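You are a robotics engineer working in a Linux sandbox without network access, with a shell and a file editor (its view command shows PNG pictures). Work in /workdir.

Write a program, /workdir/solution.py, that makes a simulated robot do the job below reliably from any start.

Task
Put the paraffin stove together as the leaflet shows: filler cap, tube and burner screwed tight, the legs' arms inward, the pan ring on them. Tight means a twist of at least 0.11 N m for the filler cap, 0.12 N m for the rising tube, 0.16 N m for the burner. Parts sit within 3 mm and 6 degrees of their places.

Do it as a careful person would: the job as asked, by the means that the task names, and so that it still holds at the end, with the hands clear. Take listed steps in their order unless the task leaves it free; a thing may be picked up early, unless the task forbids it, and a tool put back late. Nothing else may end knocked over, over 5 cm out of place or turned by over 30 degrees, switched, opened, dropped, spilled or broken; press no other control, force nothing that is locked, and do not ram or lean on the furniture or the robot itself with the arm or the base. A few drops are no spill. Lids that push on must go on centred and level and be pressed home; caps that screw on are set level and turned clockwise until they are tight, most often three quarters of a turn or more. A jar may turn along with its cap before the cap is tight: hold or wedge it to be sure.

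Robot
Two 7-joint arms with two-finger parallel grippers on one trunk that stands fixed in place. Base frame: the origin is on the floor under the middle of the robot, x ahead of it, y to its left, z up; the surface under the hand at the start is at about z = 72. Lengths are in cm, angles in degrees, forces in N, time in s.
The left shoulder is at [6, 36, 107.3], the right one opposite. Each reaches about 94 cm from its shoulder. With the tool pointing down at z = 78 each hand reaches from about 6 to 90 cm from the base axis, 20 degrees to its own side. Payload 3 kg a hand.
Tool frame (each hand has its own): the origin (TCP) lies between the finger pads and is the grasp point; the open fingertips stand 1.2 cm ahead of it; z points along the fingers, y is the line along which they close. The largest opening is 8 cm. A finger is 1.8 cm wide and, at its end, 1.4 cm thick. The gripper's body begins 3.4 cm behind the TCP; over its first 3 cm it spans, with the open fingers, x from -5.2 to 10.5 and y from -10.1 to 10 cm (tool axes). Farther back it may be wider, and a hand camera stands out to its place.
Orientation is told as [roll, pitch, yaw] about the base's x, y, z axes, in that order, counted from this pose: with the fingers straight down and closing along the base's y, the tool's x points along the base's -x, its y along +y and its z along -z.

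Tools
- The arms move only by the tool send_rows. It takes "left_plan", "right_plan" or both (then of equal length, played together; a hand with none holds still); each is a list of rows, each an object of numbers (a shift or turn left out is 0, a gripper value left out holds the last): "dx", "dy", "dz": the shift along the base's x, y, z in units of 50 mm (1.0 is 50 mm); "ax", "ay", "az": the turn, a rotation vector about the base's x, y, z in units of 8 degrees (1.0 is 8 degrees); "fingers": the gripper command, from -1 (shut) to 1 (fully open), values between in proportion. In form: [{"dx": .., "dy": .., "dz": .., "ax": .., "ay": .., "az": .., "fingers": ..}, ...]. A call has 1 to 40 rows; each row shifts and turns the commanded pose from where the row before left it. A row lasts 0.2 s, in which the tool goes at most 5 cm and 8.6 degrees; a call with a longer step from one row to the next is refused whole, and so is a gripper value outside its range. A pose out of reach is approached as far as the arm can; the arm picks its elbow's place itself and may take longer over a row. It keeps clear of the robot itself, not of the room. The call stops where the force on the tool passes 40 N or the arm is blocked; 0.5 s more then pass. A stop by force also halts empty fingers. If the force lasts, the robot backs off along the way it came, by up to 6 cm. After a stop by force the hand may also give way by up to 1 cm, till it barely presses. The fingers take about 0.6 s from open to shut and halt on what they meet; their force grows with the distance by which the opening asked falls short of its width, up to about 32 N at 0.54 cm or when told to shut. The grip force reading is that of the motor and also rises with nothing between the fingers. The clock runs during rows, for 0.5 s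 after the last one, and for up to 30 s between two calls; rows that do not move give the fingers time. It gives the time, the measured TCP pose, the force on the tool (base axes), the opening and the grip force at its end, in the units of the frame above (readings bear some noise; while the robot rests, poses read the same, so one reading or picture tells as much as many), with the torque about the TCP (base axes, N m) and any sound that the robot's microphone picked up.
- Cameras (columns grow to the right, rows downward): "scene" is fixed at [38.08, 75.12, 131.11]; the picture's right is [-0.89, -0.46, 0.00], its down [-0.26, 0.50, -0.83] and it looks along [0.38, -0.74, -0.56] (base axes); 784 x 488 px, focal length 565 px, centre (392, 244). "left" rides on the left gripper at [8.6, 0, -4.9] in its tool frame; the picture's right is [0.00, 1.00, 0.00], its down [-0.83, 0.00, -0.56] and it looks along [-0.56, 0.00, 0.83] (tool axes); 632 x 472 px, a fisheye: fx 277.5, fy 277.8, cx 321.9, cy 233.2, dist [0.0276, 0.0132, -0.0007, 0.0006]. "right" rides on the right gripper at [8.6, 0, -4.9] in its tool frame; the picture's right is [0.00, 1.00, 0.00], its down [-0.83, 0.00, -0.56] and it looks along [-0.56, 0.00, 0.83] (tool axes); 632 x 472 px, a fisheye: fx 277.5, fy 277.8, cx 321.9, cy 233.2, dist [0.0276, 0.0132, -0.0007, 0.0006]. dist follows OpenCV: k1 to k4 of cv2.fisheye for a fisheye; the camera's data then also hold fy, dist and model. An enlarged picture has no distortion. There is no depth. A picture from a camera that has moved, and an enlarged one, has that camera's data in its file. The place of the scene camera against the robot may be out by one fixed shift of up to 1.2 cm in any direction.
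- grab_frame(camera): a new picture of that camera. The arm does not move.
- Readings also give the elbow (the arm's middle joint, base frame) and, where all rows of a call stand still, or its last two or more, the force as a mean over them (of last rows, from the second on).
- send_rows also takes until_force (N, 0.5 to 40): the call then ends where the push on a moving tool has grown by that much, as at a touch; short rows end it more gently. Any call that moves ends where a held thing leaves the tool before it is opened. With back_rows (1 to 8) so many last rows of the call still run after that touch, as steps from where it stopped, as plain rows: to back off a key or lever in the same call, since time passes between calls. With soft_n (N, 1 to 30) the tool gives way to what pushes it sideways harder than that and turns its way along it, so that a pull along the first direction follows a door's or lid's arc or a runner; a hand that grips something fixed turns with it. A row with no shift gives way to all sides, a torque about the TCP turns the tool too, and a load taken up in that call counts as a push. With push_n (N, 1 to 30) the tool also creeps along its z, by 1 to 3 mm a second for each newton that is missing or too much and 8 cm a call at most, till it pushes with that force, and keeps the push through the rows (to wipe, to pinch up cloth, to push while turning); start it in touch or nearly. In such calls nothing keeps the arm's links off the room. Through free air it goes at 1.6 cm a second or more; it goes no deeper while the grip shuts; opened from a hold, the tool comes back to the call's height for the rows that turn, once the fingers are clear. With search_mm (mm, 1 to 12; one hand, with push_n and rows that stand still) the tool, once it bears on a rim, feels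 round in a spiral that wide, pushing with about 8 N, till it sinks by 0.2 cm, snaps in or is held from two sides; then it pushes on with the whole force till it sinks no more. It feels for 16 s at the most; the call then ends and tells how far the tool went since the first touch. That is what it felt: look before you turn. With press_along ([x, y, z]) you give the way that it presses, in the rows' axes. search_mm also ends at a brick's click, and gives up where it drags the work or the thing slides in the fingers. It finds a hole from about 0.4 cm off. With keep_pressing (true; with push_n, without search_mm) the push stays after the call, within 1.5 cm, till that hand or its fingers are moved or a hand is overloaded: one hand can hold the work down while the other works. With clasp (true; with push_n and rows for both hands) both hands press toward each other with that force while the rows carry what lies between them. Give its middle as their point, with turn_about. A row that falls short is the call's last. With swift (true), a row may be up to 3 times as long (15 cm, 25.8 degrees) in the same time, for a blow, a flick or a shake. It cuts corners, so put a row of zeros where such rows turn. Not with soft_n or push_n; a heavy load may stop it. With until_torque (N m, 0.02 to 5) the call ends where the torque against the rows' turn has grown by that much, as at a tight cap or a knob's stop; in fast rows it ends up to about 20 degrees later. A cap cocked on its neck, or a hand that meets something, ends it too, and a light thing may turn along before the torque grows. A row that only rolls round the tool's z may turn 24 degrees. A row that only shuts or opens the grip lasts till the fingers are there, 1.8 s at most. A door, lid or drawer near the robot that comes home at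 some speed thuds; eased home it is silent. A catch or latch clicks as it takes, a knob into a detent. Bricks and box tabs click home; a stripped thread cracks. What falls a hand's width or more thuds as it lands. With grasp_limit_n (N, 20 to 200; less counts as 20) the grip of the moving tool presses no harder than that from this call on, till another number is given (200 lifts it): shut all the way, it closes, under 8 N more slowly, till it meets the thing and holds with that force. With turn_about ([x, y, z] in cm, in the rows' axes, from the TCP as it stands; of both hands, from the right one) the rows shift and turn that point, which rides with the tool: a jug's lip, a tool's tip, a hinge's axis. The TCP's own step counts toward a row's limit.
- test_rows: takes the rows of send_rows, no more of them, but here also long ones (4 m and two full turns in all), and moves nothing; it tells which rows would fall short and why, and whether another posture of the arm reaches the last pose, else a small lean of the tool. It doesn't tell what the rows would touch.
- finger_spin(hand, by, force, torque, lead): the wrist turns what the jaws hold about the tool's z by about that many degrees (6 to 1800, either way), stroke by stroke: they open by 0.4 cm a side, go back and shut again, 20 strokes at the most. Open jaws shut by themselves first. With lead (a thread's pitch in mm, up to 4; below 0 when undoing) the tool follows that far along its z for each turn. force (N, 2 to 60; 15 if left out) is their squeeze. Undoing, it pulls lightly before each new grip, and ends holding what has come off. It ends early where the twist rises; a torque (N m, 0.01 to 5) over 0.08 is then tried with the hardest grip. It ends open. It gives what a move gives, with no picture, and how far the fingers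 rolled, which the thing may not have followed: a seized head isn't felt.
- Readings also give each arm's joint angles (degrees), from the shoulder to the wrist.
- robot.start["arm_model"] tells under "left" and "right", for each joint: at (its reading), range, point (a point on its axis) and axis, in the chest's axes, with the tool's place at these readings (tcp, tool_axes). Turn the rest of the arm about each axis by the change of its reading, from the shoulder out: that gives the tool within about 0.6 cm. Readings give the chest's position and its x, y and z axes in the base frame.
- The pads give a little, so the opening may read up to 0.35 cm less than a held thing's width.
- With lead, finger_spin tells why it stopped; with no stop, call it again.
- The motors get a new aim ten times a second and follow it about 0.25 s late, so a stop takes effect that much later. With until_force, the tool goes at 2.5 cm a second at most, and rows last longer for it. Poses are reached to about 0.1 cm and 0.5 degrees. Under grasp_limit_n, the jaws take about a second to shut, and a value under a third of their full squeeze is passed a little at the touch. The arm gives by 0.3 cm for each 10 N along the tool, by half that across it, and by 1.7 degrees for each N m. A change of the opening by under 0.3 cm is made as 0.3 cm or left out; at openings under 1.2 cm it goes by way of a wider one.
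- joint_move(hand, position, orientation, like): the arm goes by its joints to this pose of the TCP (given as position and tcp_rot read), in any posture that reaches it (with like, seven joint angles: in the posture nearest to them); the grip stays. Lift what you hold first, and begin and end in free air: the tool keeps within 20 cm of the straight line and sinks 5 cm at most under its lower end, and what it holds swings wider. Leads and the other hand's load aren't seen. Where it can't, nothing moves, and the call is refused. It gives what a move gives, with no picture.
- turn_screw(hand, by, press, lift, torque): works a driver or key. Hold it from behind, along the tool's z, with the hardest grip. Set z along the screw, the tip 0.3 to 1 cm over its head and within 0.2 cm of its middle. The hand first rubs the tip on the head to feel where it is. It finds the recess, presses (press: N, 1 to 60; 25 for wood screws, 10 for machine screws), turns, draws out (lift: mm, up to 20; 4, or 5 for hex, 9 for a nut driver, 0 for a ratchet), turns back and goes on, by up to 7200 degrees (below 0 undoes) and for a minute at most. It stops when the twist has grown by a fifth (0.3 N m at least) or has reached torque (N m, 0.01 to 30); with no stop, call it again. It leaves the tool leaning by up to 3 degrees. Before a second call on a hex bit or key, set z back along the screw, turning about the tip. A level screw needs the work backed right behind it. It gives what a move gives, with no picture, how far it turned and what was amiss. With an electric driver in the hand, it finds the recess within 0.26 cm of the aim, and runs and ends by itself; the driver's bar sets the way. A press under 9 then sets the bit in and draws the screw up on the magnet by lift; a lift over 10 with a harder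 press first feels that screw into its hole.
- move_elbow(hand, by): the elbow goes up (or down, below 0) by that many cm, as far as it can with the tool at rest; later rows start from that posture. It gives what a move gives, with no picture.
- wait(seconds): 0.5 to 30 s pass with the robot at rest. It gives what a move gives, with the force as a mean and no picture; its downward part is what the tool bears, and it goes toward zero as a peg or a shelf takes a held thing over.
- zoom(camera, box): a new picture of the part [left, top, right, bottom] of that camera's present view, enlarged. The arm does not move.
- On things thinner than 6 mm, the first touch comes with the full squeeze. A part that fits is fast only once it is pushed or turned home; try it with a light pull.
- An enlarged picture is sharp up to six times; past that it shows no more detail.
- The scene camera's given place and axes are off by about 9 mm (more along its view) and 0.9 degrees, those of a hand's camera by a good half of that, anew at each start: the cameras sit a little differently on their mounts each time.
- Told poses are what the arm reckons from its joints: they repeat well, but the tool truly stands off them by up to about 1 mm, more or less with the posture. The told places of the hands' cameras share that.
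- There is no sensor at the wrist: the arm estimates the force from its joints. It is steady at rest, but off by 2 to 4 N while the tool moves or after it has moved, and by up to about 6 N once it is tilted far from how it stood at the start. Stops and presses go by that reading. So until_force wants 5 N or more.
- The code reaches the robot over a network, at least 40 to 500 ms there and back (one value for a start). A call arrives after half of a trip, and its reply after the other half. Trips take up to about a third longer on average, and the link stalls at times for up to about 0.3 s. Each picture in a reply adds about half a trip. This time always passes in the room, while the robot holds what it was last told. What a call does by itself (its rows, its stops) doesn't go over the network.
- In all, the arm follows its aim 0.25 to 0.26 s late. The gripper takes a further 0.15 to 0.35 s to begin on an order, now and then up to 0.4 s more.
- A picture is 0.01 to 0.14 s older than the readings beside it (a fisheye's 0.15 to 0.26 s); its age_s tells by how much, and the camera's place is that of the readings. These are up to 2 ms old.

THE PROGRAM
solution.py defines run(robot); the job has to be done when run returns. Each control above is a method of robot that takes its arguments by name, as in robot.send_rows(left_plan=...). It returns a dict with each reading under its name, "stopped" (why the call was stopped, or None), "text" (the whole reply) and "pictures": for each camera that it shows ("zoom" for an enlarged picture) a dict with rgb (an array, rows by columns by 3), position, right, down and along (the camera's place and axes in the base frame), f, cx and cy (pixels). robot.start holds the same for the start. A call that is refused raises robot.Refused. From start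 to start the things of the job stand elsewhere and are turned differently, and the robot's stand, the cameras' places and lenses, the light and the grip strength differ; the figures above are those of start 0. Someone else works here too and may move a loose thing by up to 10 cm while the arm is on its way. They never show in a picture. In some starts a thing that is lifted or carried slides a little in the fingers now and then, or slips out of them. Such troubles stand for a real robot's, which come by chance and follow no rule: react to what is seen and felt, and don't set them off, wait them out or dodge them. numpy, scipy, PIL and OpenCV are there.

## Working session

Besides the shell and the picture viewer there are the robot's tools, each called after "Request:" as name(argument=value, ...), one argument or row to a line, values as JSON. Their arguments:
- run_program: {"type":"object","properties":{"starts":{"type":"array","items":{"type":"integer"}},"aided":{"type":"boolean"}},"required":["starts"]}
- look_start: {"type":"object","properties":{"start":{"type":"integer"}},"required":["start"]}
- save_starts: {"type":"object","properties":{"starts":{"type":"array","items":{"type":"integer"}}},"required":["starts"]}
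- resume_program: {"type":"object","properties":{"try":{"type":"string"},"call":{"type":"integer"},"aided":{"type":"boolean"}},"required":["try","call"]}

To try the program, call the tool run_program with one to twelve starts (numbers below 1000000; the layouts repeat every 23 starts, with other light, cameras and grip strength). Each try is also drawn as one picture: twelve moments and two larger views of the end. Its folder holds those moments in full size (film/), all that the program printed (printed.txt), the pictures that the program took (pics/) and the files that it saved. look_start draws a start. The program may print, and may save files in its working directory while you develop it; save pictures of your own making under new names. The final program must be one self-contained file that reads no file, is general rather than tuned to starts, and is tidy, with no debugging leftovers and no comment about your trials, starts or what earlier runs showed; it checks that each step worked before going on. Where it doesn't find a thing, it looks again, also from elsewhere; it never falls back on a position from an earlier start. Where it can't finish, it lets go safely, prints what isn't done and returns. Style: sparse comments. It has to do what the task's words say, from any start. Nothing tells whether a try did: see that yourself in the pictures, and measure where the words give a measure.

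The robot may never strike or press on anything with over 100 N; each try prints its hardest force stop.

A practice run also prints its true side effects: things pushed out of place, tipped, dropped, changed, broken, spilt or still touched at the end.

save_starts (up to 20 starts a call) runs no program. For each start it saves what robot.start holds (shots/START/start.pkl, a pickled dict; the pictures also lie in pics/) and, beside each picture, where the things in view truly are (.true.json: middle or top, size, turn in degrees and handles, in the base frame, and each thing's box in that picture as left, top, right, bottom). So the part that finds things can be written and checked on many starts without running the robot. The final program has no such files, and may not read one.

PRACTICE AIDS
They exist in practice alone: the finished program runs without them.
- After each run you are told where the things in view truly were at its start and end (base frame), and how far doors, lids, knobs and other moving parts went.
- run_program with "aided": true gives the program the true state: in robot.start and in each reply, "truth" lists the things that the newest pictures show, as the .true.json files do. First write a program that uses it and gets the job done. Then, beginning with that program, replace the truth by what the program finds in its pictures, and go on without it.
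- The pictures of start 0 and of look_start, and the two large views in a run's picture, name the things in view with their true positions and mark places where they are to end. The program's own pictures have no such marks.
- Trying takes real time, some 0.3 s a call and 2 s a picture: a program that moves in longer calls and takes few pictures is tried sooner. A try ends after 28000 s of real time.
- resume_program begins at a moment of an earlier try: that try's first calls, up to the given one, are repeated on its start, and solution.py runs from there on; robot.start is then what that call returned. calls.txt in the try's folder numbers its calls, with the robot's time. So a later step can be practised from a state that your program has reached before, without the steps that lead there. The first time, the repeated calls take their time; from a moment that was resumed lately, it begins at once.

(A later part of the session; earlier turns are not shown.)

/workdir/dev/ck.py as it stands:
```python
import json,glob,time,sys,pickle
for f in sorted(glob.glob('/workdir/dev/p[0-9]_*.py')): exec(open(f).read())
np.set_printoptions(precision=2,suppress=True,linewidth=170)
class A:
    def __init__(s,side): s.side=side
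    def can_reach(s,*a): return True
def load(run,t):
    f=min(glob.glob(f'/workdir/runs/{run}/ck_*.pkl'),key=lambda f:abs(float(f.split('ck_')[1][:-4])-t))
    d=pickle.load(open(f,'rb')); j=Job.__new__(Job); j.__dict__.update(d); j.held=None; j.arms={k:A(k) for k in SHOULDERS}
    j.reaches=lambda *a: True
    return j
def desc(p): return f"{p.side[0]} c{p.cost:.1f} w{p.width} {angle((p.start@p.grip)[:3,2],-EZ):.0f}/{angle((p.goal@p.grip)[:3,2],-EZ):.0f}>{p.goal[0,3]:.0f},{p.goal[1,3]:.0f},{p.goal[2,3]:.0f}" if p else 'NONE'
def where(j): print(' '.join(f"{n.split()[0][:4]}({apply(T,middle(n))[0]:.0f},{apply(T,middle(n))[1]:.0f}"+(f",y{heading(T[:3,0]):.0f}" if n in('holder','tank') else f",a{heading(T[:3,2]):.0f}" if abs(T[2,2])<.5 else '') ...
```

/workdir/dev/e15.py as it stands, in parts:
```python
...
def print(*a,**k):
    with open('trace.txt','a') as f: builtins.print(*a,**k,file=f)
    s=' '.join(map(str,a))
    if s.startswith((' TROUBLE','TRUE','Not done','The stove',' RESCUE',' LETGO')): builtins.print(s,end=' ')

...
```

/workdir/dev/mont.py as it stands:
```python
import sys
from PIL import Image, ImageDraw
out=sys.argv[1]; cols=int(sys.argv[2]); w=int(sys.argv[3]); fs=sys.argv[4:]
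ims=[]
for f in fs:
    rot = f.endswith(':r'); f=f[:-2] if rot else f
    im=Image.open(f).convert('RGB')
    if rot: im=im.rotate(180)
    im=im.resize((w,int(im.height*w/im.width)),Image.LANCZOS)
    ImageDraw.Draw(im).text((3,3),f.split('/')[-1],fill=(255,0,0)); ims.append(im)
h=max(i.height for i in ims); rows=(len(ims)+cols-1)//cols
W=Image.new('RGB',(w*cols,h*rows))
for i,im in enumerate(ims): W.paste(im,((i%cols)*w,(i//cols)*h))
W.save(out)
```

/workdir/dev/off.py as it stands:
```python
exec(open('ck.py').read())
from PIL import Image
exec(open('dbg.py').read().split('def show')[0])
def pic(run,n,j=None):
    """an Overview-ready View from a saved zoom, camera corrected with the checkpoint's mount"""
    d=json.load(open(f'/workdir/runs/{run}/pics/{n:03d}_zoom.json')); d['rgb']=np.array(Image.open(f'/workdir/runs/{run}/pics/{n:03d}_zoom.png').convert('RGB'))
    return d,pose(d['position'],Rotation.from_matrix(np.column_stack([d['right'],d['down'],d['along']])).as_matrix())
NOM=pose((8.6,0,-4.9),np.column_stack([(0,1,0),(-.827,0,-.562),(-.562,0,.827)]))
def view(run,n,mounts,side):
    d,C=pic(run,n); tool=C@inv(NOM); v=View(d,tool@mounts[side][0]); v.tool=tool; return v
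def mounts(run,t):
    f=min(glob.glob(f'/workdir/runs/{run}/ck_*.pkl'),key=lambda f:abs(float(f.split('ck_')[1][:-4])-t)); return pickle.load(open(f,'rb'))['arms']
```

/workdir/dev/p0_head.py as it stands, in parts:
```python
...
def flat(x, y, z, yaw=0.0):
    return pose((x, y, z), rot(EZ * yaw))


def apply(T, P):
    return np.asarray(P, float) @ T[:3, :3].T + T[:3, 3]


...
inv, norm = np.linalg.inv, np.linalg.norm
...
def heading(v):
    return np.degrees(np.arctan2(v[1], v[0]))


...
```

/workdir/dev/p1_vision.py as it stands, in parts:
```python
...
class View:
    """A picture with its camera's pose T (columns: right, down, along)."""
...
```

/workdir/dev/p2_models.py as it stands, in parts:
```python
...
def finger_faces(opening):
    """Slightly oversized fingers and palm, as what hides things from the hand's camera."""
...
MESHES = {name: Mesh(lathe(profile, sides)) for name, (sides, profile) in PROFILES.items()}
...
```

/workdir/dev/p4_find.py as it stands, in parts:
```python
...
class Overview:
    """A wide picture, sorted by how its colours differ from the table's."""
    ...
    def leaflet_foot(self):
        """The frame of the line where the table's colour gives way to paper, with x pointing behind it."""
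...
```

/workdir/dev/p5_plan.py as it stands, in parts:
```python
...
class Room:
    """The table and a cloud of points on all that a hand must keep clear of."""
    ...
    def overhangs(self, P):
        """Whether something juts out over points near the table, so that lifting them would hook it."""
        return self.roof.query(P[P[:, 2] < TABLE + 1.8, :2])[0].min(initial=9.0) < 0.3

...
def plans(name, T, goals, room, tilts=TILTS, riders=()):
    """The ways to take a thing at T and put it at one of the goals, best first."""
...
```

View /workdir/runs/058_start20/film.png

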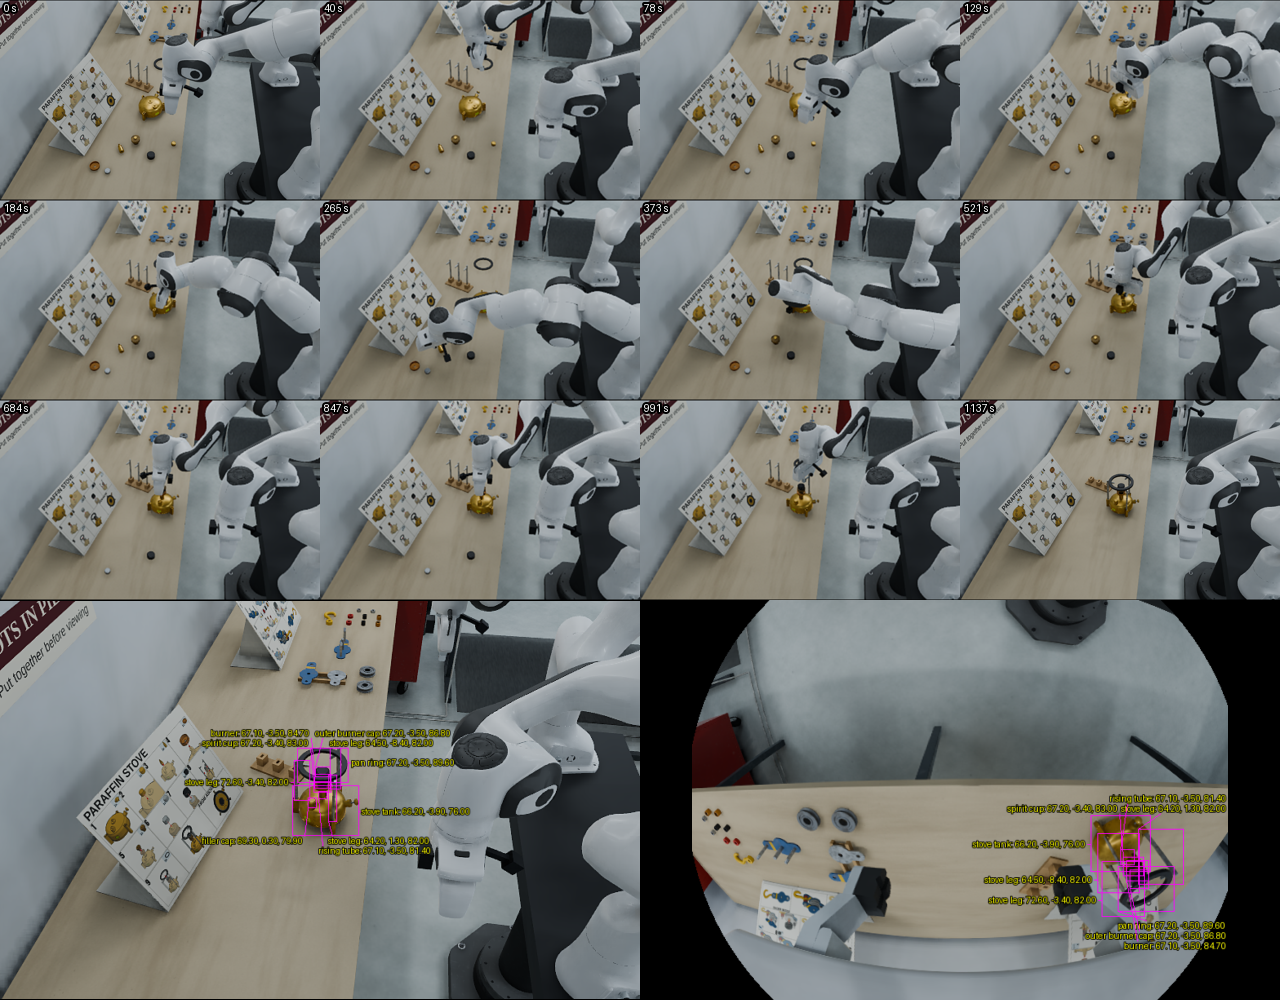

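```bash
cd /workdir/runs/058_start20; cat printed.txt; ls; sed -n 1,3p calls.txt | cut -c1-200; grep -n "" calls.txt | awk 'NR>=170 && NR<=290' | cut -c1-110
```

```text
Trouble: the rising tube can't be made out in the fingers
Trouble: the rising tube can't be made out in the fingers
The stove is assembled.
calls.txt
film
film.png
pics
printed.txt
solution.py
1 0.1 s grab_frame
2 0.3 s grab_frame
3 0.6 s grab_frame
170:170 238.2 s grab_frame
171:171 239.4 s send_rows
172:172 241.1 s send_rows
173:173 241.2 s zoom
174:174 241.7 s zoom
175:175 243.5 s send_rows
176:176 247.6 s test_rows
177:177 249.9 s send_rows
178:178 255.1 s send_rows
179:179 255.2 s zoom
180:180 258.7 s send_rows
181:181 265.2 s send_rows
182:182 265.3 s zoom
183:183 267.1 s send_rows
184:184 269.2 s send_rows
185:185 270.0 s send_rows
186:186 270.9 s send_rows
187:187 271.7 s send_rows
188:188 272.9 s send_rows
189:189 274.4 s send_rows
190:190 274.5 s test_rows
191:191 277.2 s send_rows
192:192 278.0 s send_rows
193:193 278.2 s zoom
194:194 279.2 s test_rows
195:195 280.3 s send_rows
196:196 280.4 s zoom
197:197 282.2 s send_rows
198:198 286.4 s send_rows
199:199 289.0 s send_rows
200:200 290.1 s send_rows
201:201 291.3 s send_rows
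202:202 292.8 s send_rows
203:203 295.6 s send_rows
204:204 297.5 s send_rows
205:205 297.6 s zoom
206:206 298.3 s zoom
207:207 303.2 s test_rows
208:208 304.2 s send_rows
209:209 304.4 s zoom
210:210 306.9 s send_rows
211:211 313.4 s send_rows
212:212 313.5 s zoom
213:213 315.4 s send_rows
214:214 317.4 s send_rows
215:215 318.3 s send_rows
216:216 319.1 s send_rows
217:217 319.9 s send_rows
218:218 321.0 s send_rows
219:219 322.4 s send_rows
220:220 322.6 s test_rows
221:221 326.6 s send_rows
222:222 327.5 s send_rows
223:223 327.6 s zoom
224:224 328.9 s send_rows
225:225 330.7 s send_rows
226:226 332.0 s send_rows
227:227 333.4 s send_rows
228:228 333.6 s zoom
229:229 334.0 s test_rows
230:230 336.9 s send_rows
231:231 341.1 s send_rows
232:232 341.3 s zoom
233:233 346.8 s send_rows
234:234 353.6 s send_rows
235:235 353.7 s zoom
236:236 355.5 s send_rows
237:237 357.6 s send_rows
238:238 358.4 s send_rows
239:239 359.7 s send_rows
240:240 361.1 s send_rows
241:241 361.3 s test_rows
242:242 362.7 s send_rows
243:243 366.4 s send_rows
244:244 366.5 s zoom
245:245 366.8 s zoom
246:246 369.0 s send_rows
247:247 369.9 s send_rows
248:248 370.7 s send_rows
249:249 373.2 s send_rows
250:250 374.4 s send_rows
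251:251 375.9 s send_rows
252:252 376.0 s zoom
253:253 378.5 s send_rows
254:254 383.6 s send_rows
255:255 391.0 s send_rows
256:256 394.5 s send_rows
257:257 394.6 s zoom
258:258 395.4 s zoom
259:259 398.4 s send_rows
260:260 398.6 s zoom
261:261 399.2 s zoom
262:262 400.6 s send_rows
263:263 401.4 s send_rows
264:264 402.3 s send_rows
265:265 403.1 s send_rows
266:266 404.4 s send_rows
267:267 407.0 s send_rows
268:268 407.1 s grab_frame
269:269 411.1 s send_rows
270:270 411.2 s grab_frame
271:271 413.1 s send_rows
272:272 414.8 s send_rows
273:273 418.3 s send_rows
274:274 418.4 s zoom
275:275 418.9 s zoom
276:276 420.0 s send_rows
277:277 420.8 s send_rows
278:278 421.6 s send_rows
279:279 422.5 s send_rows
280:280 423.7 s send_rows
281:281 426.5 s send_rows
282:282 426.6 s grab_frame
283:283 430.4 s send_rows
284:284 430.5 s grab_frame
285:285 432.8 s send_rows
286:286 434.8 s send_rows
287:287 438.1 s send_rows
288:288 438.3 s zoom
289:289 439.0 s zoom
290:290 440.2 s send_rows
```

```bash
cd /workdir/runs/058_start20; awk '$2>=860 && $2<=960 && /zoom/' calls.txt | tr '\n' ';'; python3 ../../dev/mont.py /workdir/dev/m1.png 4 340 pics/182_zoom.png pics/193_zoom.png pics/196_zoom.png pics/205_zoom.png pics/212_zoom.png pics/223_zoom.png pics/228_zoom.png pics/245_zoom.png
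```

```text
593 872.8 s zoom;596 882.0 s zoom;607 897.2 s zoom;608 897.5 s zoom;614 906.1 s zoom;618 912.1 s zoom;621 921.3 s zoom;632 936.4 s zoom;633 936.7 s zoom;641 948.1 s zoom;647 959.4 s zoom;Traceback (most recent call last):
  File "/workdir/runs/058_start20/../../dev/mont.py", line 7, in <module>
    im=Image.open(f).convert('RGB')
       ~~~~~~~~~~^^^
    fp = builtins.open(filename, "rb")
FileNotFoundError: [Errno 2] No such file or directory: 'pics/182_zoom.png'
```

View /workdir/dev/m1.png

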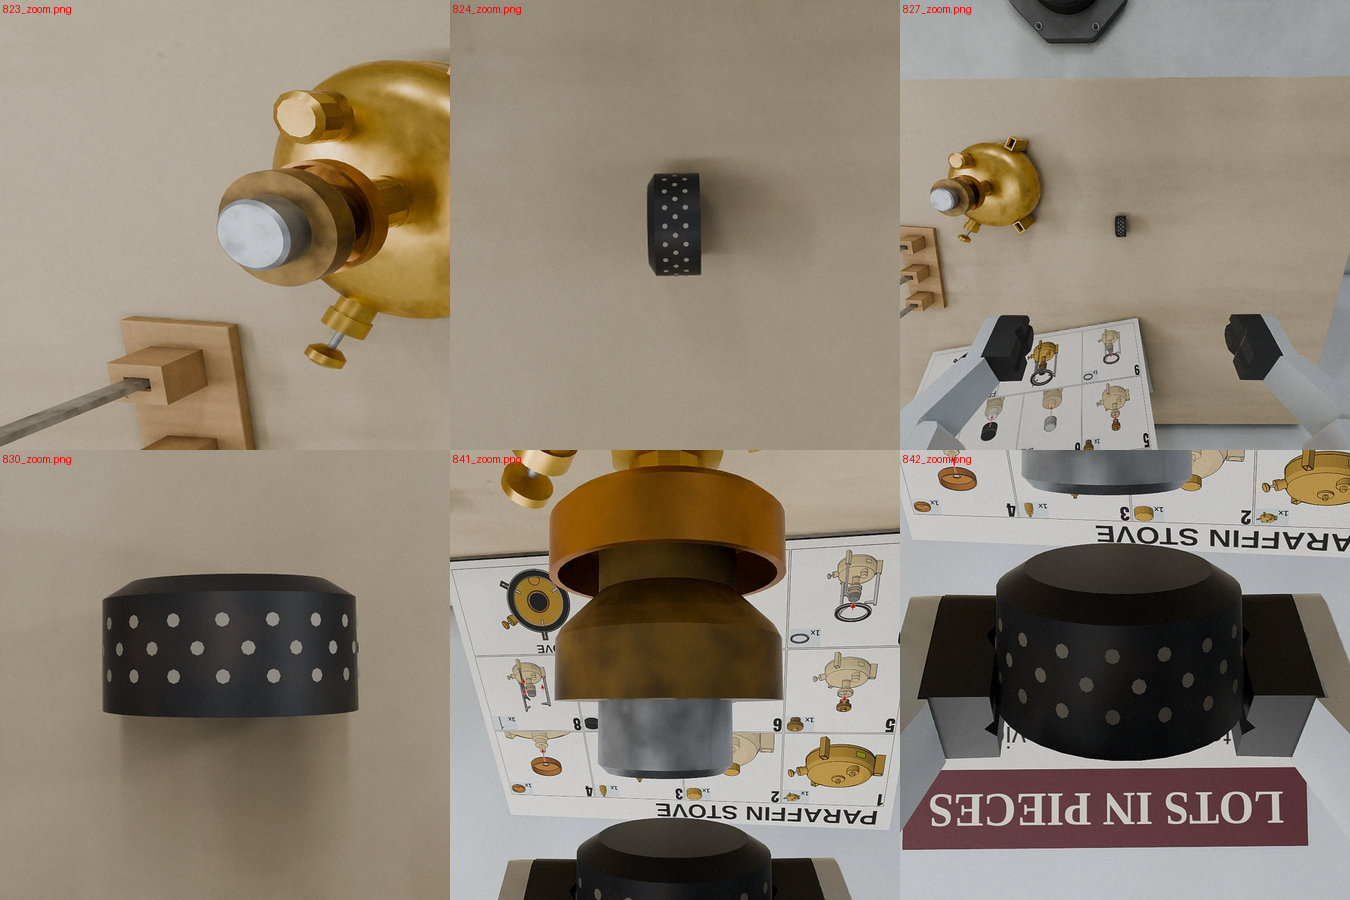

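```bash
cd /workdir/runs/058_start20; ls pics/*.png | wc -l; ls pics | grep png | tr '\n' ' ' | cut -c1-3000
```

```text
241
000_left.png 000_right.png 000_scene.png 001_left.png 002_right.png 003_left.png 004_zoom.png 005_zoom.png 006_right.png 007_zoom.png 008_zoom.png 014_zoom.png 015_zoom.png 017_zoom.png 018_zoom.png 019_zoom.png 020_zoom.png 021_zoom.png 023_zoom.png 024_zoom.png 026_zoom.png 027_zoom.png 028_zoom.png 029_zoom.png 034_zoom.png 035_zoom.png 036_zoom.png 041_zoom.png 045_zoom.png 058_zoom.png 064_zoom.png 069_zoom.png 072_zoom.png 074_zoom.png 077_zoom.png 082_zoom.png 095_zoom.png 096_zoom.png 105_zoom.png 109_zoom.png 110_zoom.png 112_zoom.png 113_zoom.png 121_left.png 124_left.png 128_zoom.png 130_zoom.png 138_left.png 140_left.png 145_zoom.png 146_zoom.png 153_left.png 156_left.png 160_zoom.png 161_zoom.png 169_left.png 171_left.png 176_zoom.png 177_zoom.png 185_left.png 187_left.png 189_left.png 191_left.png 193_left.png 196_left.png 198_left.png 200_left.png 203_zoom.png 204_zoom.png 210_zoom.png 214_zoom.png 225_zoom.png 229_zoom.png 239_zoom.png 240_zoom.png 243_zoom.png 247_zoom.png 258_zoom.png 264_zoom.png 268_zoom.png 272_zoom.png 281_zoom.png 282_zoom.png 290_zoom.png 296_zoom.png 297_zoom.png 299_zoom.png 300_zoom.png 307_right.png 309_right.png 314_zoom.png 315_zoom.png 322_right.png 324_right.png 328_zoom.png 329_zoom.png 335_right.png 337_right.png 341_zoom.png 342_zoom.png 348_right.png 351_right.png 355_zoom.png 356_zoom.png 363_right.png 365_right.png 367_right.png 369_right.png 372_right.png 374_right.png 378_zoom.png 379_zoom.png 386_right.png 388_right.png 390_right.png 392_right.png 395_right.png 397_right.png 399_right.png 401_right.png 403_right.png 405_right.png 409_zoom.png 410_zoom.png 416_right.png 419_right.png 421_right.png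 423_right.png 425_right.png 427_right.png 430_zoom.png 431_zoom.png 438_zoom.png 442_zoom.png 453_zoom.png 454_zoom.png 455_zoom.png 465_zoom.png 469_zoom.png 472_zoom.png 484_zoom.png 485_zoom.png 494_zoom.png 499_zoom.png 500_zoom.png 502_zoom.png 503_zoom.png 511_right.png 513_right.png 517_zoom.png 518_zoom.png 525_right.png 527_right.png 532_zoom.png 533_zoom.png 540_right.png 542_right.png 546_zoom.png 547_zoom.png 554_right.png 556_right.png 558_right.png 561_right.png 563_right.png 565_right.png 567_right.png 569_right.png 571_right.png 573_right.png 577_zoom.png 578_zoom.png 585_right.png 587_right.png 592_zoom.png 593_zoom.png 600_right.png 602_right.png 604_right.png 606_right.png 608_right.png 610_right.png 612_right.png 614_right.png 616_right.png 618_right.png 622_zoom.png 623_zoom.png 631_right.png 633_right.png 635_right.png 638_zoom.png 639_zoom.png 646_zoom.png 649_zoom.png 661_zoom.png 662_zoom.png 668_zoom.png 672_zoom.png 675_zoom.png 686_zoom.png 687_zoom.png 696_zoom.png 702_zoom.png 704_zoom.png 705_zoom.png 713_zoom.png 717_zoom.png 718_zoom.png 719_zoom.png 728_zoom.png 729_zoom.png 733_zoom.png 736_zoom.png 737_zoom.png 740_zoom.png 741_zoom.png 744_zoom.png 746_zoom.png 747_zoom.png 755_zoom.png 759_zoom.png 760_zoom.png 761_zoom.png 769_zoom.png 770_zoom.png 775_zoom.p
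```

```bash
cd /workdir/runs/058_start20; python3 ../../dev/mont.py /workdir/dev/m2.png 4 340 pics/214_zoom.png pics/225_zoom.png pics/229_zoom.png pics/239_zoom.png pics/247_zoom.png pics/258_zoom.png pics/264_zoom.png pics/282_zoom.png pics/661_zoom.png pics/668_zoom.png pics/686_zoom.png pics/696_zoom.png
```

```text
(no output)
```

View /workdir/dev/m2.png

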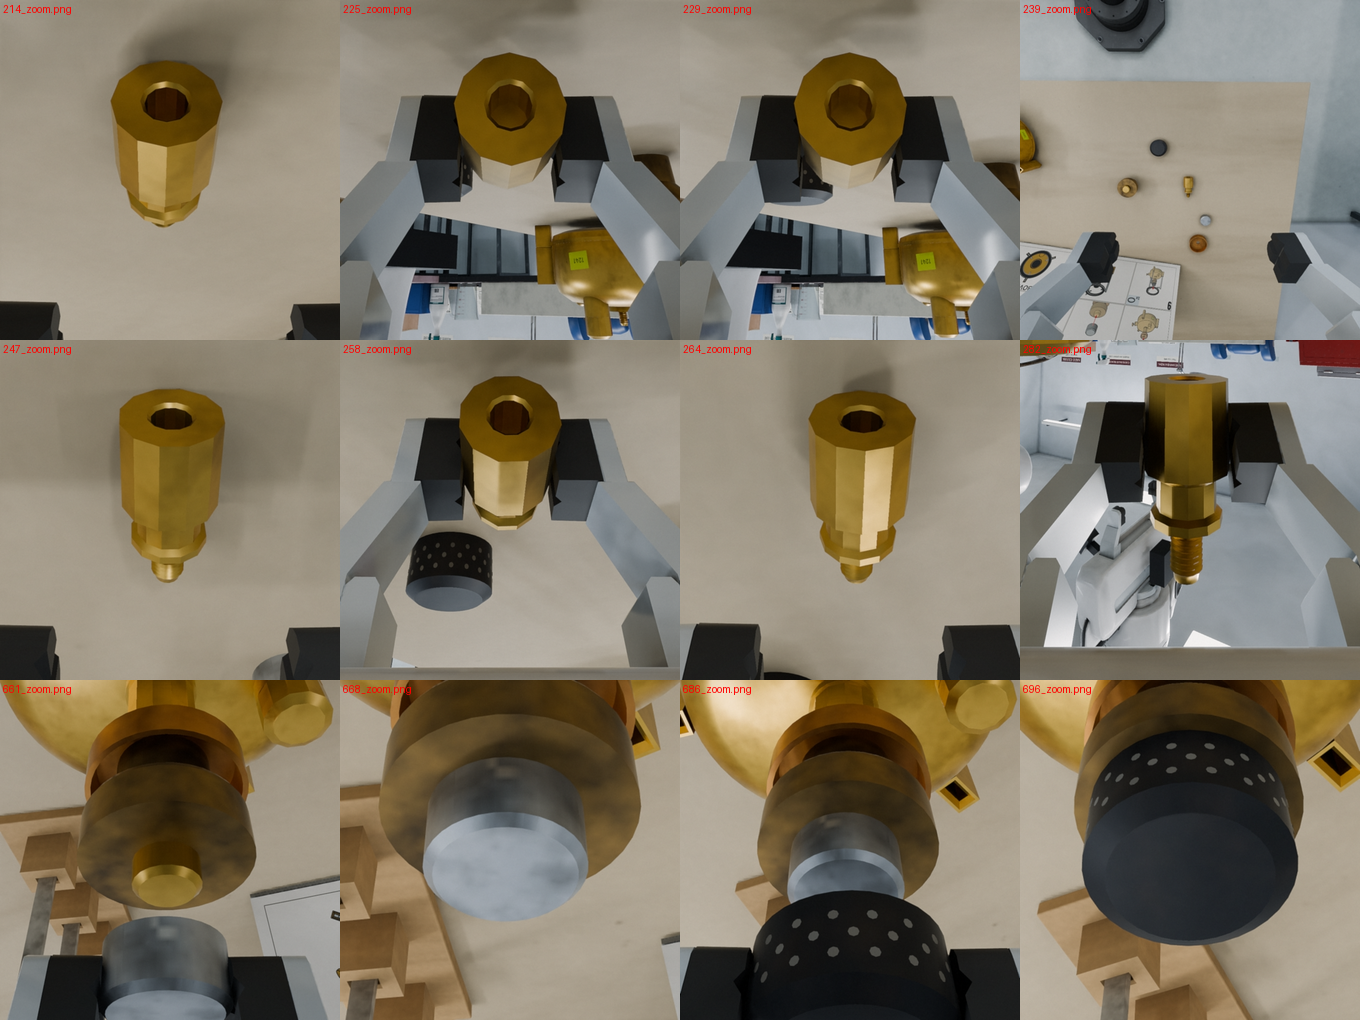

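Request:
run_program(
  starts=[230,231,232,233,234,235],
)

```text
start 230: the program ran to its end; ended at 1049 s after 736 calls; force stops 0; side effects: none; picture: runs/059_start230/film.png
truly, at the start (base frame, cm): stove tank middle [78.4, 7.0, 76.0], turned -3.0 degrees; stove leg middle [64.7, -5.0, 80.8], turned -119.0 degrees; stove leg middle [69.6, -7.6, 80.8], turned -119.0 degrees; stove leg middle [74.4, -10.2, 80.8], turned -119.0 degrees; pan ring middle [88.5, -17.6, 72.4], turned 167.0 degrees; spirit cup middle [89.1, 18.4, 72.6], turned 178.0 degrees; inner burner cap middle [64.7, 32.2, 72.6], turned -153.0 degrees; outer burner cap middle [79.5, 41.2, 72.9], turned 3.0 degrees; filler cap middle [82.2, 34.8, 72.7], turned 178.0 degrees; rising tube middle [68.6, 41.3, 73.1], turned -38.0 degrees; burner middle [69.8, 25.1, 74.0], turned -50.0 degrees; leg holder middle [69.1, -9.0, 73.8], turned -119.0 degrees
truly, at the end (base frame, cm): stove tank middle [68.7, 6.0, 76.0], turned 12.0 degrees; stove leg middle [73.5, 3.1, 82.0], turned -18.0 degrees; stove leg middle [64.2, 1.2, 82.0], turned -138.0 degrees; stove leg middle [67.2, 10.6, 82.0], turned 102.0 degrees; pan ring middle [88.5, -17.6, 72.4], turned 167.0 degrees; spirit cup middle [68.2, 5.0, 83.0], turned -73.0 degrees; inner burner cap middle [68.3, 5.1, 86.6], turned -123.0 degrees; outer burner cap middle [68.3, 5.0, 86.8], turned 33.0 degrees; filler cap middle [69.1, 0.8, 79.9], turned 118.0 degrees; rising tube middle [68.2, 5.0, 81.4], turned 134.0 degrees; burner middle [68.2, 5.0, 84.7], turned -26.0 degrees
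Trouble: there is no way to fit the pan ring from here
Trouble: there is no way to fit the pan ring from here
Trouble: there is no way to fit the pan ring from here
Trouble: there is no way to fit the pan ring from here
Trouble: there is no way to fit the pan ring from here
Trouble: there is no way to fit the pan ring from here
Trouble: there is no way to fit the pan ring from here
Trouble: there is no way to fit the pan ring from here
Trouble: there is no way to fit the pan ring from here
Trouble: there is no way to fit the pan ring from here
Trouble: there is no way to fit the pan ring from here
Trouble: there is no way to fit the pan ring from here
Trouble: there is no way to fit the pan ring from here
Trouble: there is no way to fit the pan ring from here
Trouble: there is no way to fit the pan ring from here
Trouble: there is no way to fit the pan ring from here
Not done: pan ring

start 231: the program ran to its end; ended at 1251 s after 687 calls; force stops 0; side effects: none; picture: runs/059_start231/film.png
truly, at the start (base frame, cm): stove tank middle [82.9, 7.3, 76.0], turned 163.0 degrees; stove leg middle [64.7, -7.6, 80.8], turned -82.0 degrees; stove leg middle [70.1, -6.8, 80.8], turned -82.0 degrees; stove leg middle [75.6, -6.0, 80.8], turned -82.0 degrees; pan ring middle [72.7, -24.6, 72.4], turned -73.0 degrees; spirit cup middle [86.0, 31.3, 72.6], turned -168.0 degrees; inner burner cap middle [75.9, 20.9, 72.6], turned 30.0 degrees; outer burner cap middle [67.2, 22.1, 72.9], turned -89.0 degrees; filler cap middle [57.8, 9.6, 72.7], turned -105.0 degrees; rising tube middle [65.5, 45.1, 73.1], turned -166.0 degrees; burner middle [60.0, 3.2, 74.0], turned 25.0 degrees; leg holder middle [70.6, -8.2, 73.8], turned -82.0 degrees
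truly, at the end (base frame, cm): stove tank middle [69.4, 10.5, 76.0], turned 108.0 degrees; stove leg middle [74.4, 6.4, 82.0], turned -42.0 degrees; stove leg middle [65.0, 8.4, 82.0], turned -162.0 degrees; stove leg middle [71.8, 15.6, 82.0], turned 78.0 degrees; pan ring middle [70.4, 10.1, 89.6], turned -74.0 degrees; spirit cup middle [70.4, 10.1, 83.0], turned 152.0 degrees; inner burner cap middle [70.4, 10.0, 86.6], turned 90.0 degrees; outer burner cap middle [70.4, 10.1, 86.8], turned -89.0 degrees; filler cap middle [74.5, 11.4, 79.9], turned -130.0 degrees; rising tube middle [70.4, 10.1, 81.4], turned 48.0 degrees; burner middle [70.4, 10.1, 84.7], turned 11.0 degrees; sheave middle [61.5, -56.5, 72.8], turned -90.0 degrees
The stove is assembled.

start 232: the program ran to its end; ended at 1075 s after 795 calls; force stops 0; side effects: none; picture: runs/059_start232/film.png
truly, at the start (base frame, cm): stove tank middle [79.4, 4.9, 76.0], turned 19.0 degrees; stove leg middle [72.1, -12.7, 80.8], turned -80.0 degrees; stove leg middle [77.5, -11.8, 80.8], turned -80.0 degrees; stove leg middle [82.9, -10.9, 80.8], turned -80.0 degrees; pan ring middle [85.1, -27.1, 72.4], turned -160.0 degrees; spirit cup middle [78.0, 21.5, 72.6], turned 101.0 degrees; inner burner cap middle [86.7, 28.3, 72.6], turned 112.0 degrees; outer burner cap middle [71.5, 23.7, 72.9], turned 178.0 degrees; filler cap middle [62.6, 15.5, 72.7], turned -170.0 degrees; rising tube middle [64.8, 27.8, 73.1], turned -117.0 degrees; burner middle [71.7, 32.2, 74.0], turned 17.0 degrees; leg holder middle [78.0, -13.2, 73.8], turned -80.0 degrees
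truly, at the end (base frame, cm): stove tank middle [70.6, 1.5, 76.0], turned -72.0 degrees; stove leg middle [68.5, -3.6, 82.0], turned -102.0 degrees; stove leg middle [65.6, 5.8, 82.0], turned 138.0 degrees; stove leg middle [74.7, 3.6, 82.0], turned 18.0 degrees; pan ring middle [69.6, 1.7, 89.6], turned -145.0 degrees; spirit cup middle [69.6, 1.8, 83.0], turned 70.0 degrees; inner burner cap middle [69.7, 1.9, 86.6], turned 82.0 degrees; outer burner cap middle [69.6, 1.8, 86.8], turned 163.0 degrees; filler cap middle [65.5, 0.6, 79.9], turned 98.0 degrees; rising tube middle [69.6, 1.9, 81.4], turned 85.0 degrees; burner middle [69.6, 1.9, 84.7], turned -37.0 degrees
The stove is assembled.

start 233: the program ran to its end; ended at 1076 s after 711 calls; force stops 0; side effects: none; picture: runs/059_start233/film.png
truly, at the start (base frame, cm): stove tank middle [77.0, 6.7, 76.0], turned -91.0 degrees; stove leg middle [73.2, -5.1, 80.8], turned -92.0 degrees; stove leg middle [78.7, -5.3, 80.8], turned -92.0 degrees; stove leg middle [84.2, -5.5, 80.8], turned -92.0 degrees; pan ring middle [71.6, -27.0, 72.4], turned 130.0 degrees; spirit cup middle [61.6, 34.9, 72.6], turned -88.0 degrees; inner burner cap middle [86.6, 37.2, 72.6], turned 173.0 degrees; outer burner cap middle [68.9, 20.9, 72.9], turned 125.0 degrees; filler cap middle [61.7, 11.1, 72.7], turned 12.0 degrees; rising tube middle [81.9, 30.5, 73.1], turned 49.0 degrees; burner middle [64.5, 2.5, 74.0], turned 158.0 degrees; leg holder middle [79.0, -6.8, 73.8], turned -92.0 degrees
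truly, at the end (base frame, cm): stove tank middle [71.1, 9.8, 76.0], turned -103.0 degrees; stove leg middle [66.7, 6.4, 82.0], turned -133.0 degrees; stove leg middle [75.7, 9.2, 82.0], turned -13.0 degrees; stove leg middle [68.9, 16.1, 82.0], turned 107.0 degrees; pan ring middle [70.3, 10.5, 89.6], turned -171.0 degrees; spirit cup middle [70.4, 10.6, 83.0], turned -124.0 degrees; inner burner cap middle [70.4, 10.6, 86.6], turned 143.0 degrees; outer burner cap middle [70.4, 10.7, 86.8], turned -176.0 degrees; filler cap middle [66.2, 11.6, 79.9], turned -21.0 degrees; rising tube middle [70.4, 10.7, 81.4], turned 2.0 degrees; burner middle [70.4, 10.7, 84.7], turned 143.0 degrees; sheave middle [61.5, -61.5, 72.8], turned -90.0 degrees
Trouble: there is no way to fit the rising tube from here
Trouble: the first leg isn't where it was put
The stove is assembled.

start 234: the program ran to its end; ended at 1179 s after 818 calls; force stops 0; side effects: none; picture: runs/059_start234/film.png
truly, at the start (base frame, cm): stove tank middle [80.7, 6.8, 76.0], turned -88.0 degrees; stove leg middle [75.3, -6.1, 80.8], turned -83.0 degrees; stove leg middle [80.8, -5.4, 80.8], turned -83.0 degrees; stove leg middle [86.2, -4.8, 80.8], turned -83.0 degrees; pan ring middle [79.4, -20.3, 72.4], turned 94.0 degrees; spirit cup middle [87.0, 45.2, 72.6], turned 107.0 degrees; inner burner cap middle [79.9, 18.5, 72.6], turned 93.0 degrees; outer burner cap middle [74.6, 43.5, 72.9], turned 57.0 degrees; filler cap middle [68.6, 26.3, 72.7], turned -149.0 degrees; rising tube middle [74.0, 19.9, 73.1], turned -129.0 degrees; burner middle [78.8, 32.0, 74.0], turned 104.0 degrees; leg holder middle [81.2, -6.8, 73.8], turned -83.0 degrees
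truly, at the end (base frame, cm): stove tank middle [68.5, 4.1, 76.0], turned -155.0 degrees; stove leg middle [71.3, 0.2, 82.0], turned -65.0 degrees; stove leg middle [63.1, 5.8, 82.0], turned 175.0 degrees; stove leg middle [72.0, 9.6, 82.0], turned 55.0 degrees; pan ring middle [68.6, 5.1, 89.6], turned 111.0 degrees; spirit cup middle [68.7, 5.1, 83.0], turned 70.0 degrees; inner burner cap middle [68.7, 5.2, 86.6], turned 78.0 degrees; outer burner cap middle [68.6, 5.2, 86.8], turned 27.0 degrees; filler cap middle [66.9, 9.1, 79.9], turned 150.0 degrees; rising tube middle [68.7, 5.2, 81.4], turned 32.0 degrees; burner middle [68.7, 5.2, 84.7], turned 37.0 degrees; sheave middle [66.5, -56.5, 72.8], turned -90.0 degrees
Trouble: the rising tube slipped out of the fingers
The stove is assembled.

start 235: the program ran to its end; ended at 1286 s after 751 calls; force stops 0; side effects: none; picture: runs/059_start235/film.png
truly, at the start (base frame, cm): stove tank middle [80.6, 9.8, 76.0], turned 14.0 degrees; stove leg middle [70.4, -3.3, 80.8], turned -120.0 degrees; stove leg middle [75.2, -6.0, 80.8], turned -120.0 degrees; stove leg middle [79.9, -8.8, 80.8], turned -120.0 degrees; pan ring middle [78.9, -24.2, 72.4], turned 47.0 degrees; spirit cup middle [87.3, 45.1, 72.6], turned 43.0 degrees; inner burner cap middle [85.8, 26.6, 72.6], turned -109.0 degrees; outer burner cap middle [80.3, 23.3, 72.9], turned 107.0 degrees; filler cap middle [81.2, 32.5, 72.7], turned -110.0 degrees; rising tube middle [65.4, 16.4, 73.1], turned 75.0 degrees; burner middle [75.6, 49.2, 74.0], turned -2.0 degrees; leg holder middle [74.6, -7.4, 73.8], turned -120.0 degrees
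truly, at the end (base frame, cm): stove tank middle [73.5, 14.1, 76.0], turned -67.0 degrees; stove leg middle [71.8, 9.0, 82.0], turned -97.0 degrees; stove leg middle [67.9, 17.5, 82.0], turned 143.0 degrees; stove leg middle [77.4, 16.6, 82.0], turned 23.0 degrees; pan ring middle [72.3, 14.5, 89.6], turned 93.0 degrees; spirit cup middle [72.4, 14.4, 83.0], turned -10.0 degrees; inner burner cap middle [72.4, 14.3, 86.6], turned -109.0 degrees; outer burner cap middle [72.4, 14.3, 86.8], turned -164.0 degrees; filler cap middle [68.5, 12.7, 79.9], turned 170.0 degrees; rising tube middle [72.4, 14.4, 81.4], turned 56.0 degrees; burner middle [72.4, 14.4, 84.7], turned -66.0 degrees; sheave middle [66.5, -56.5, 72.8], turned -90.0 degrees
Trouble: the fingers met something beside the first leg
The stove is assembled.
```

View /workdir/runs/059_start230/film.png

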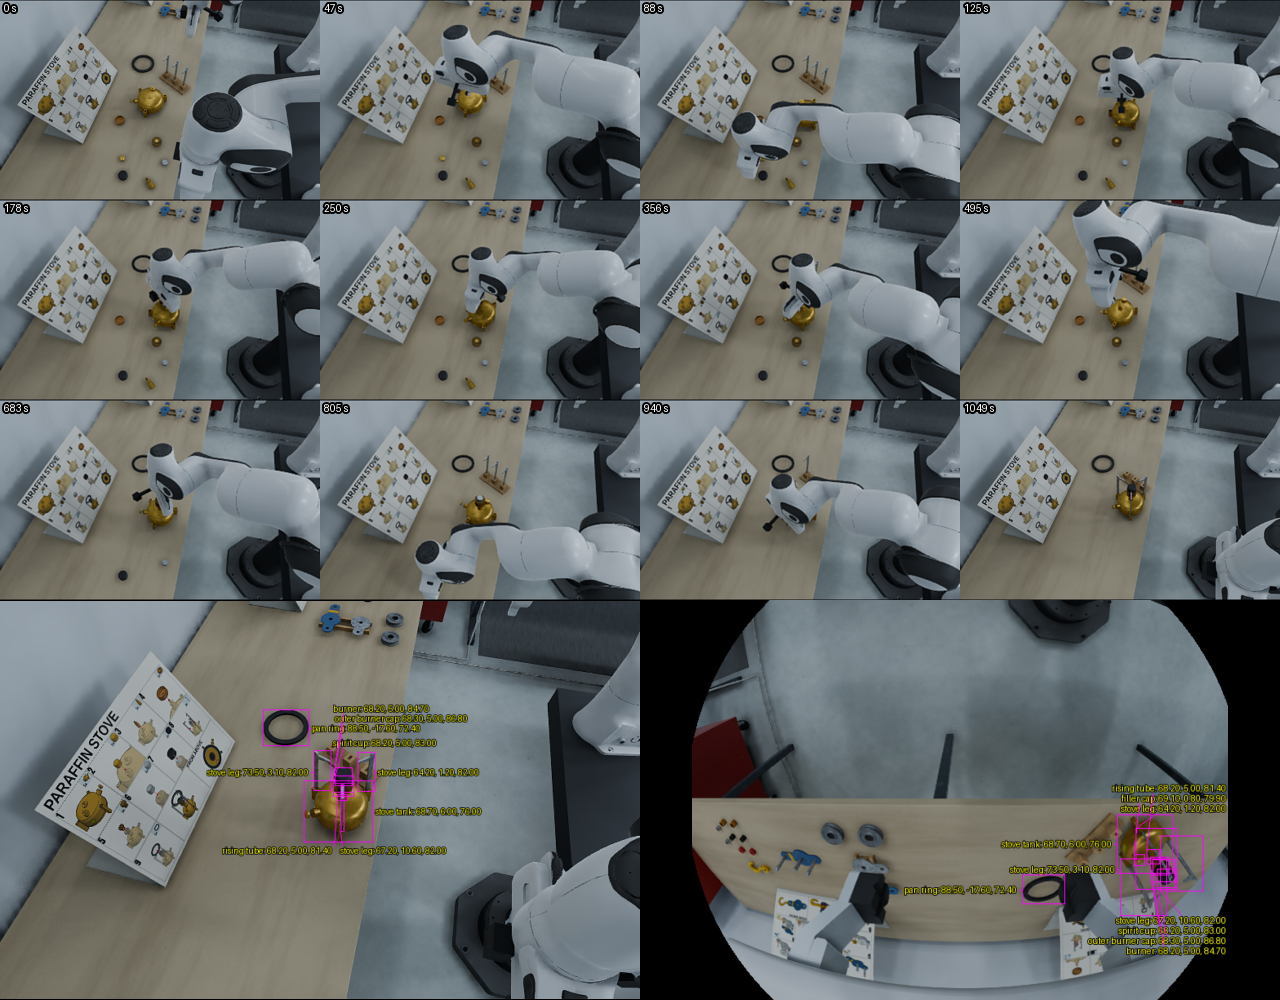

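```bash
cd /workdir/runs/059_start230; tail -60 calls.txt | tr '\n' ';'; ls pics/*.png | head -40 | tr '\n' ' '; ls pics/*.png | tail -30 | tr '\n' ' '; cat /workdir/dev/e11.py
```

```text
677 982.9 s test_rows;678 984.6 s send_rows;679 989.9 s send_rows;680 990.0 s zoom;681 990.2 s zoom;682 990.4 s zoom;683 1000.2 s send_rows;684 1001.1 s send_rows;685 1007.8 s send_rows;686 1009.4 s send_rows;687 1010.8 s send_rows;688 1010.9 s zoom;689 1011.1 s zoom;690 1013.1 s send_rows;691 1016.1 s send_rows;692 1016.2 s zoom;693 1016.7 s zoom;694 1018.2 s send_rows;695 1018.3 s zoom;696 1018.8 s zoom;697 1020.3 s send_rows;698 1020.4 s zoom;699 1021.0 s zoom;700 1022.4 s send_rows;701 1022.5 s zoom;702 1023.0 s zoom;703 1024.4 s send_rows;704 1024.5 s zoom;705 1025.1 s zoom;706 1026.4 s send_rows;707 1026.5 s zoom;708 1027.0 s zoom;709 1028.4 s send_rows;710 1028.5 s zoom;711 1029.1 s zoom;712 1030.5 s send_rows;713 1030.6 s zoom;714 1031.0 s zoom;715 1032.3 s send_rows;716 1032.4 s zoom;717 1032.8 s zoom;718 1034.3 s send_rows;719 1034.4 s zoom;720 1034.8 s zoom;721 1036.1 s send_rows;722 1036.2 s zoom;723 1036.7 s zoom;724 1038.1 s send_rows;725 1038.2 s zoom;726 1038.8 s zoom;727 1040.1 s send_rows;728 1040.3 s zoom;729 1040.8 s zoom;730 1042.2 s send_rows;731 1042.3 s zoom;732 1042.8 s zoom;733 1044.2 s send_rows;734 1044.3 s zoom;735 1044.8 s zoom;736 1048.6 s send_rows;pics/000_left.png pics/000_right.png pics/000_scene.png pics/001_left.png pics/002_right.png pics/003_left.png pics/004_zoom.png pics/005_zoom.png pics/006_right.png pics/007_zoom.png pics/008_zoom.png pics/014_zoom.png pics/015_zoom.png pics/017_zoom.png pics/018_zoom.png pics/019_zoom.png pics/020_zoom.png pics/021_zoom.png pics/022_zoom.png pics/025_zoom.png pics/026_zoom.png pics/027_zoom.png pics/028_zoom.png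 pics/029_zoom.png pics/034_zoom.png pics/035_zoom.png pics/041_zoom.png pics/046_zoom.png pics/061_zoom.png pics/065_zoom.png pics/069_zoom.png pics/082_zoom.png pics/083_zoom.png pics/093_zoom.png pics/096_zoom.png pics/097_zoom.png pics/100_zoom.png pics/101_zoom.png pics/108_left.png pics/110_left.png pics/747_zoom.png pics/748_zoom.png pics/750_zoom.png pics/751_zoom.png pics/753_zoom.png pics/754_zoom.png pics/756_zoom.png pics/757_zoom.png pics/759_zoom.png pics/760_zoom.png pics/762_zoom.png pics/763_zoom.png pics/765_zoom.png pics/766_zoom.png pics/768_zoom.png pics/769_zoom.png pics/771_zoom.png pics/772_zoom.png pics/774_zoom.png pics/775_zoom.png pics/777_zoom.png pics/778_zoom.png pics/780_zoom.png pics/781_zoom.png pics/783_zoom.png pics/784_zoom.png pics/787_zoom.png pics/788_zoom.png pics/790_zoom.png pics/791_zoom.png 
import traceback
_init=Job.__init__
def init(b,robot):
    _init(b,robot); setup(b); trace(b); RD['verbose']=0; RD['b']=b
    if robot.start['time_s']>0: restore(b,robot.start); b.calibrate=lambda: None
    step=b.step
    def st(): checkpoint(b); return step()
    b.step=st
Job.__init__=init
def attempt(action,*a):
    try: action(*a)
    except Exception as t:
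        print(f" TROUBLE[{RD['r']['time_s']:.0f}]",str(t).split(': ',1)[-1].replace('the ','')[:36],end=';')
        if not isinstance(t,Trouble): traceback.print_exc(-3)
        RD['bad']=RD.get('bad',0)+1
        if FITS: snap(f"trouble{RD['bad']}")
        if RD['bad']>RD.get('patience',9): RD['b'].searches=99
        return False
    return True
_run=run
def run(robot):
    _run(robot); b=RD['b']
    if 'truth' in RD['r'] and 'tank' in b.loose:
        a=b.arms['left']; b.travel(a,view_pose(b.loose['tank'][:3,3]+EZ*10,36,55,0),8,TABLE+24); v=a.look(b.loose['tank'][:3,3]+EZ*9,12); save('zfinal',v)
        th=RD['r']['truth']; t=truth(RD['r'],'stove tank')
        if t:
            T=tank_truth(t[0]); out=[]
            for x in th:
                n={v:k for k,v in NM.items()}.get(x['name'],x['name']); p=apply(inv(T),x['centre'])
                if n in LEGS:
                    S=min(SOCKETS,key=lambda S:norm(S[:2,3]-p[:2])); e=apply(inv(S),p)-(-1.45,0,8); norm(e)<3 and out.append('leg(%d,%d,%d)'%tuple(np.rint(e*10))+f"t{x['tilt']}")
                elif n in SEATS:
                    e=p-SEATS[n]-middle(n)
                    if (norm(e)>0.17 or x['tilt']>0 or n=='pan ring') and (norm(e)<3 or n in b.mounted): out.append(n[:3]+'(%d,%d,%d)'%tuple(np.rint(e*10))+f"t{x['tilt']}")
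            print('TRUE',' '.join(out))
        b.park(a)
```

```bash
cd /workdir/dev; cat > t31.py <<'E'
exec(open('off.py').read())
run='059_start230'
for n in (14,15,17,25,34,41,747,790):
    d,C=pic(run,n)
    if d['f']>400: continue
    v=View(d,C); seen=Overview(v,apply(C@inv(NOM),finger_faces(8)))
    s,T=seen.leaflet_foot(); print(n,round(s,2),T[:2,3],heading(T[:3,0]))
    board = np.array([(0.55 * h, y, h) for h in range(0, 28) for y in range(-70, 50)], float)
    room=Room(apply(T,board)); R=flat(88.5,-17.6,72)
    print('  overhang',room.overhangs(apply(R,MESHES['pan ring'].cloud)),len(plans('pan ring',R,[R],room)))
E
python3 t31.py; python3 mont.py m2.png 3 450 ../runs/059_start230/pics/{014,017,025,034,747,790}_zoom.png
```

```text
14 0.25 [100.5   5. ] 0.0
  overhang False 2
25 0.7 [101.   5.] 0.0
  overhang False 2
34 0.16 [102.5   5. ] 6.000000000000001
  overhang False 2
41 0.89 [101.   5.] 0.0
  overhang False 2
747 0.46 [100.5   5. ] 0.0
  overhang False 2
790 0.47 [100.5   5. ] 0.0
  overhang False 2
```

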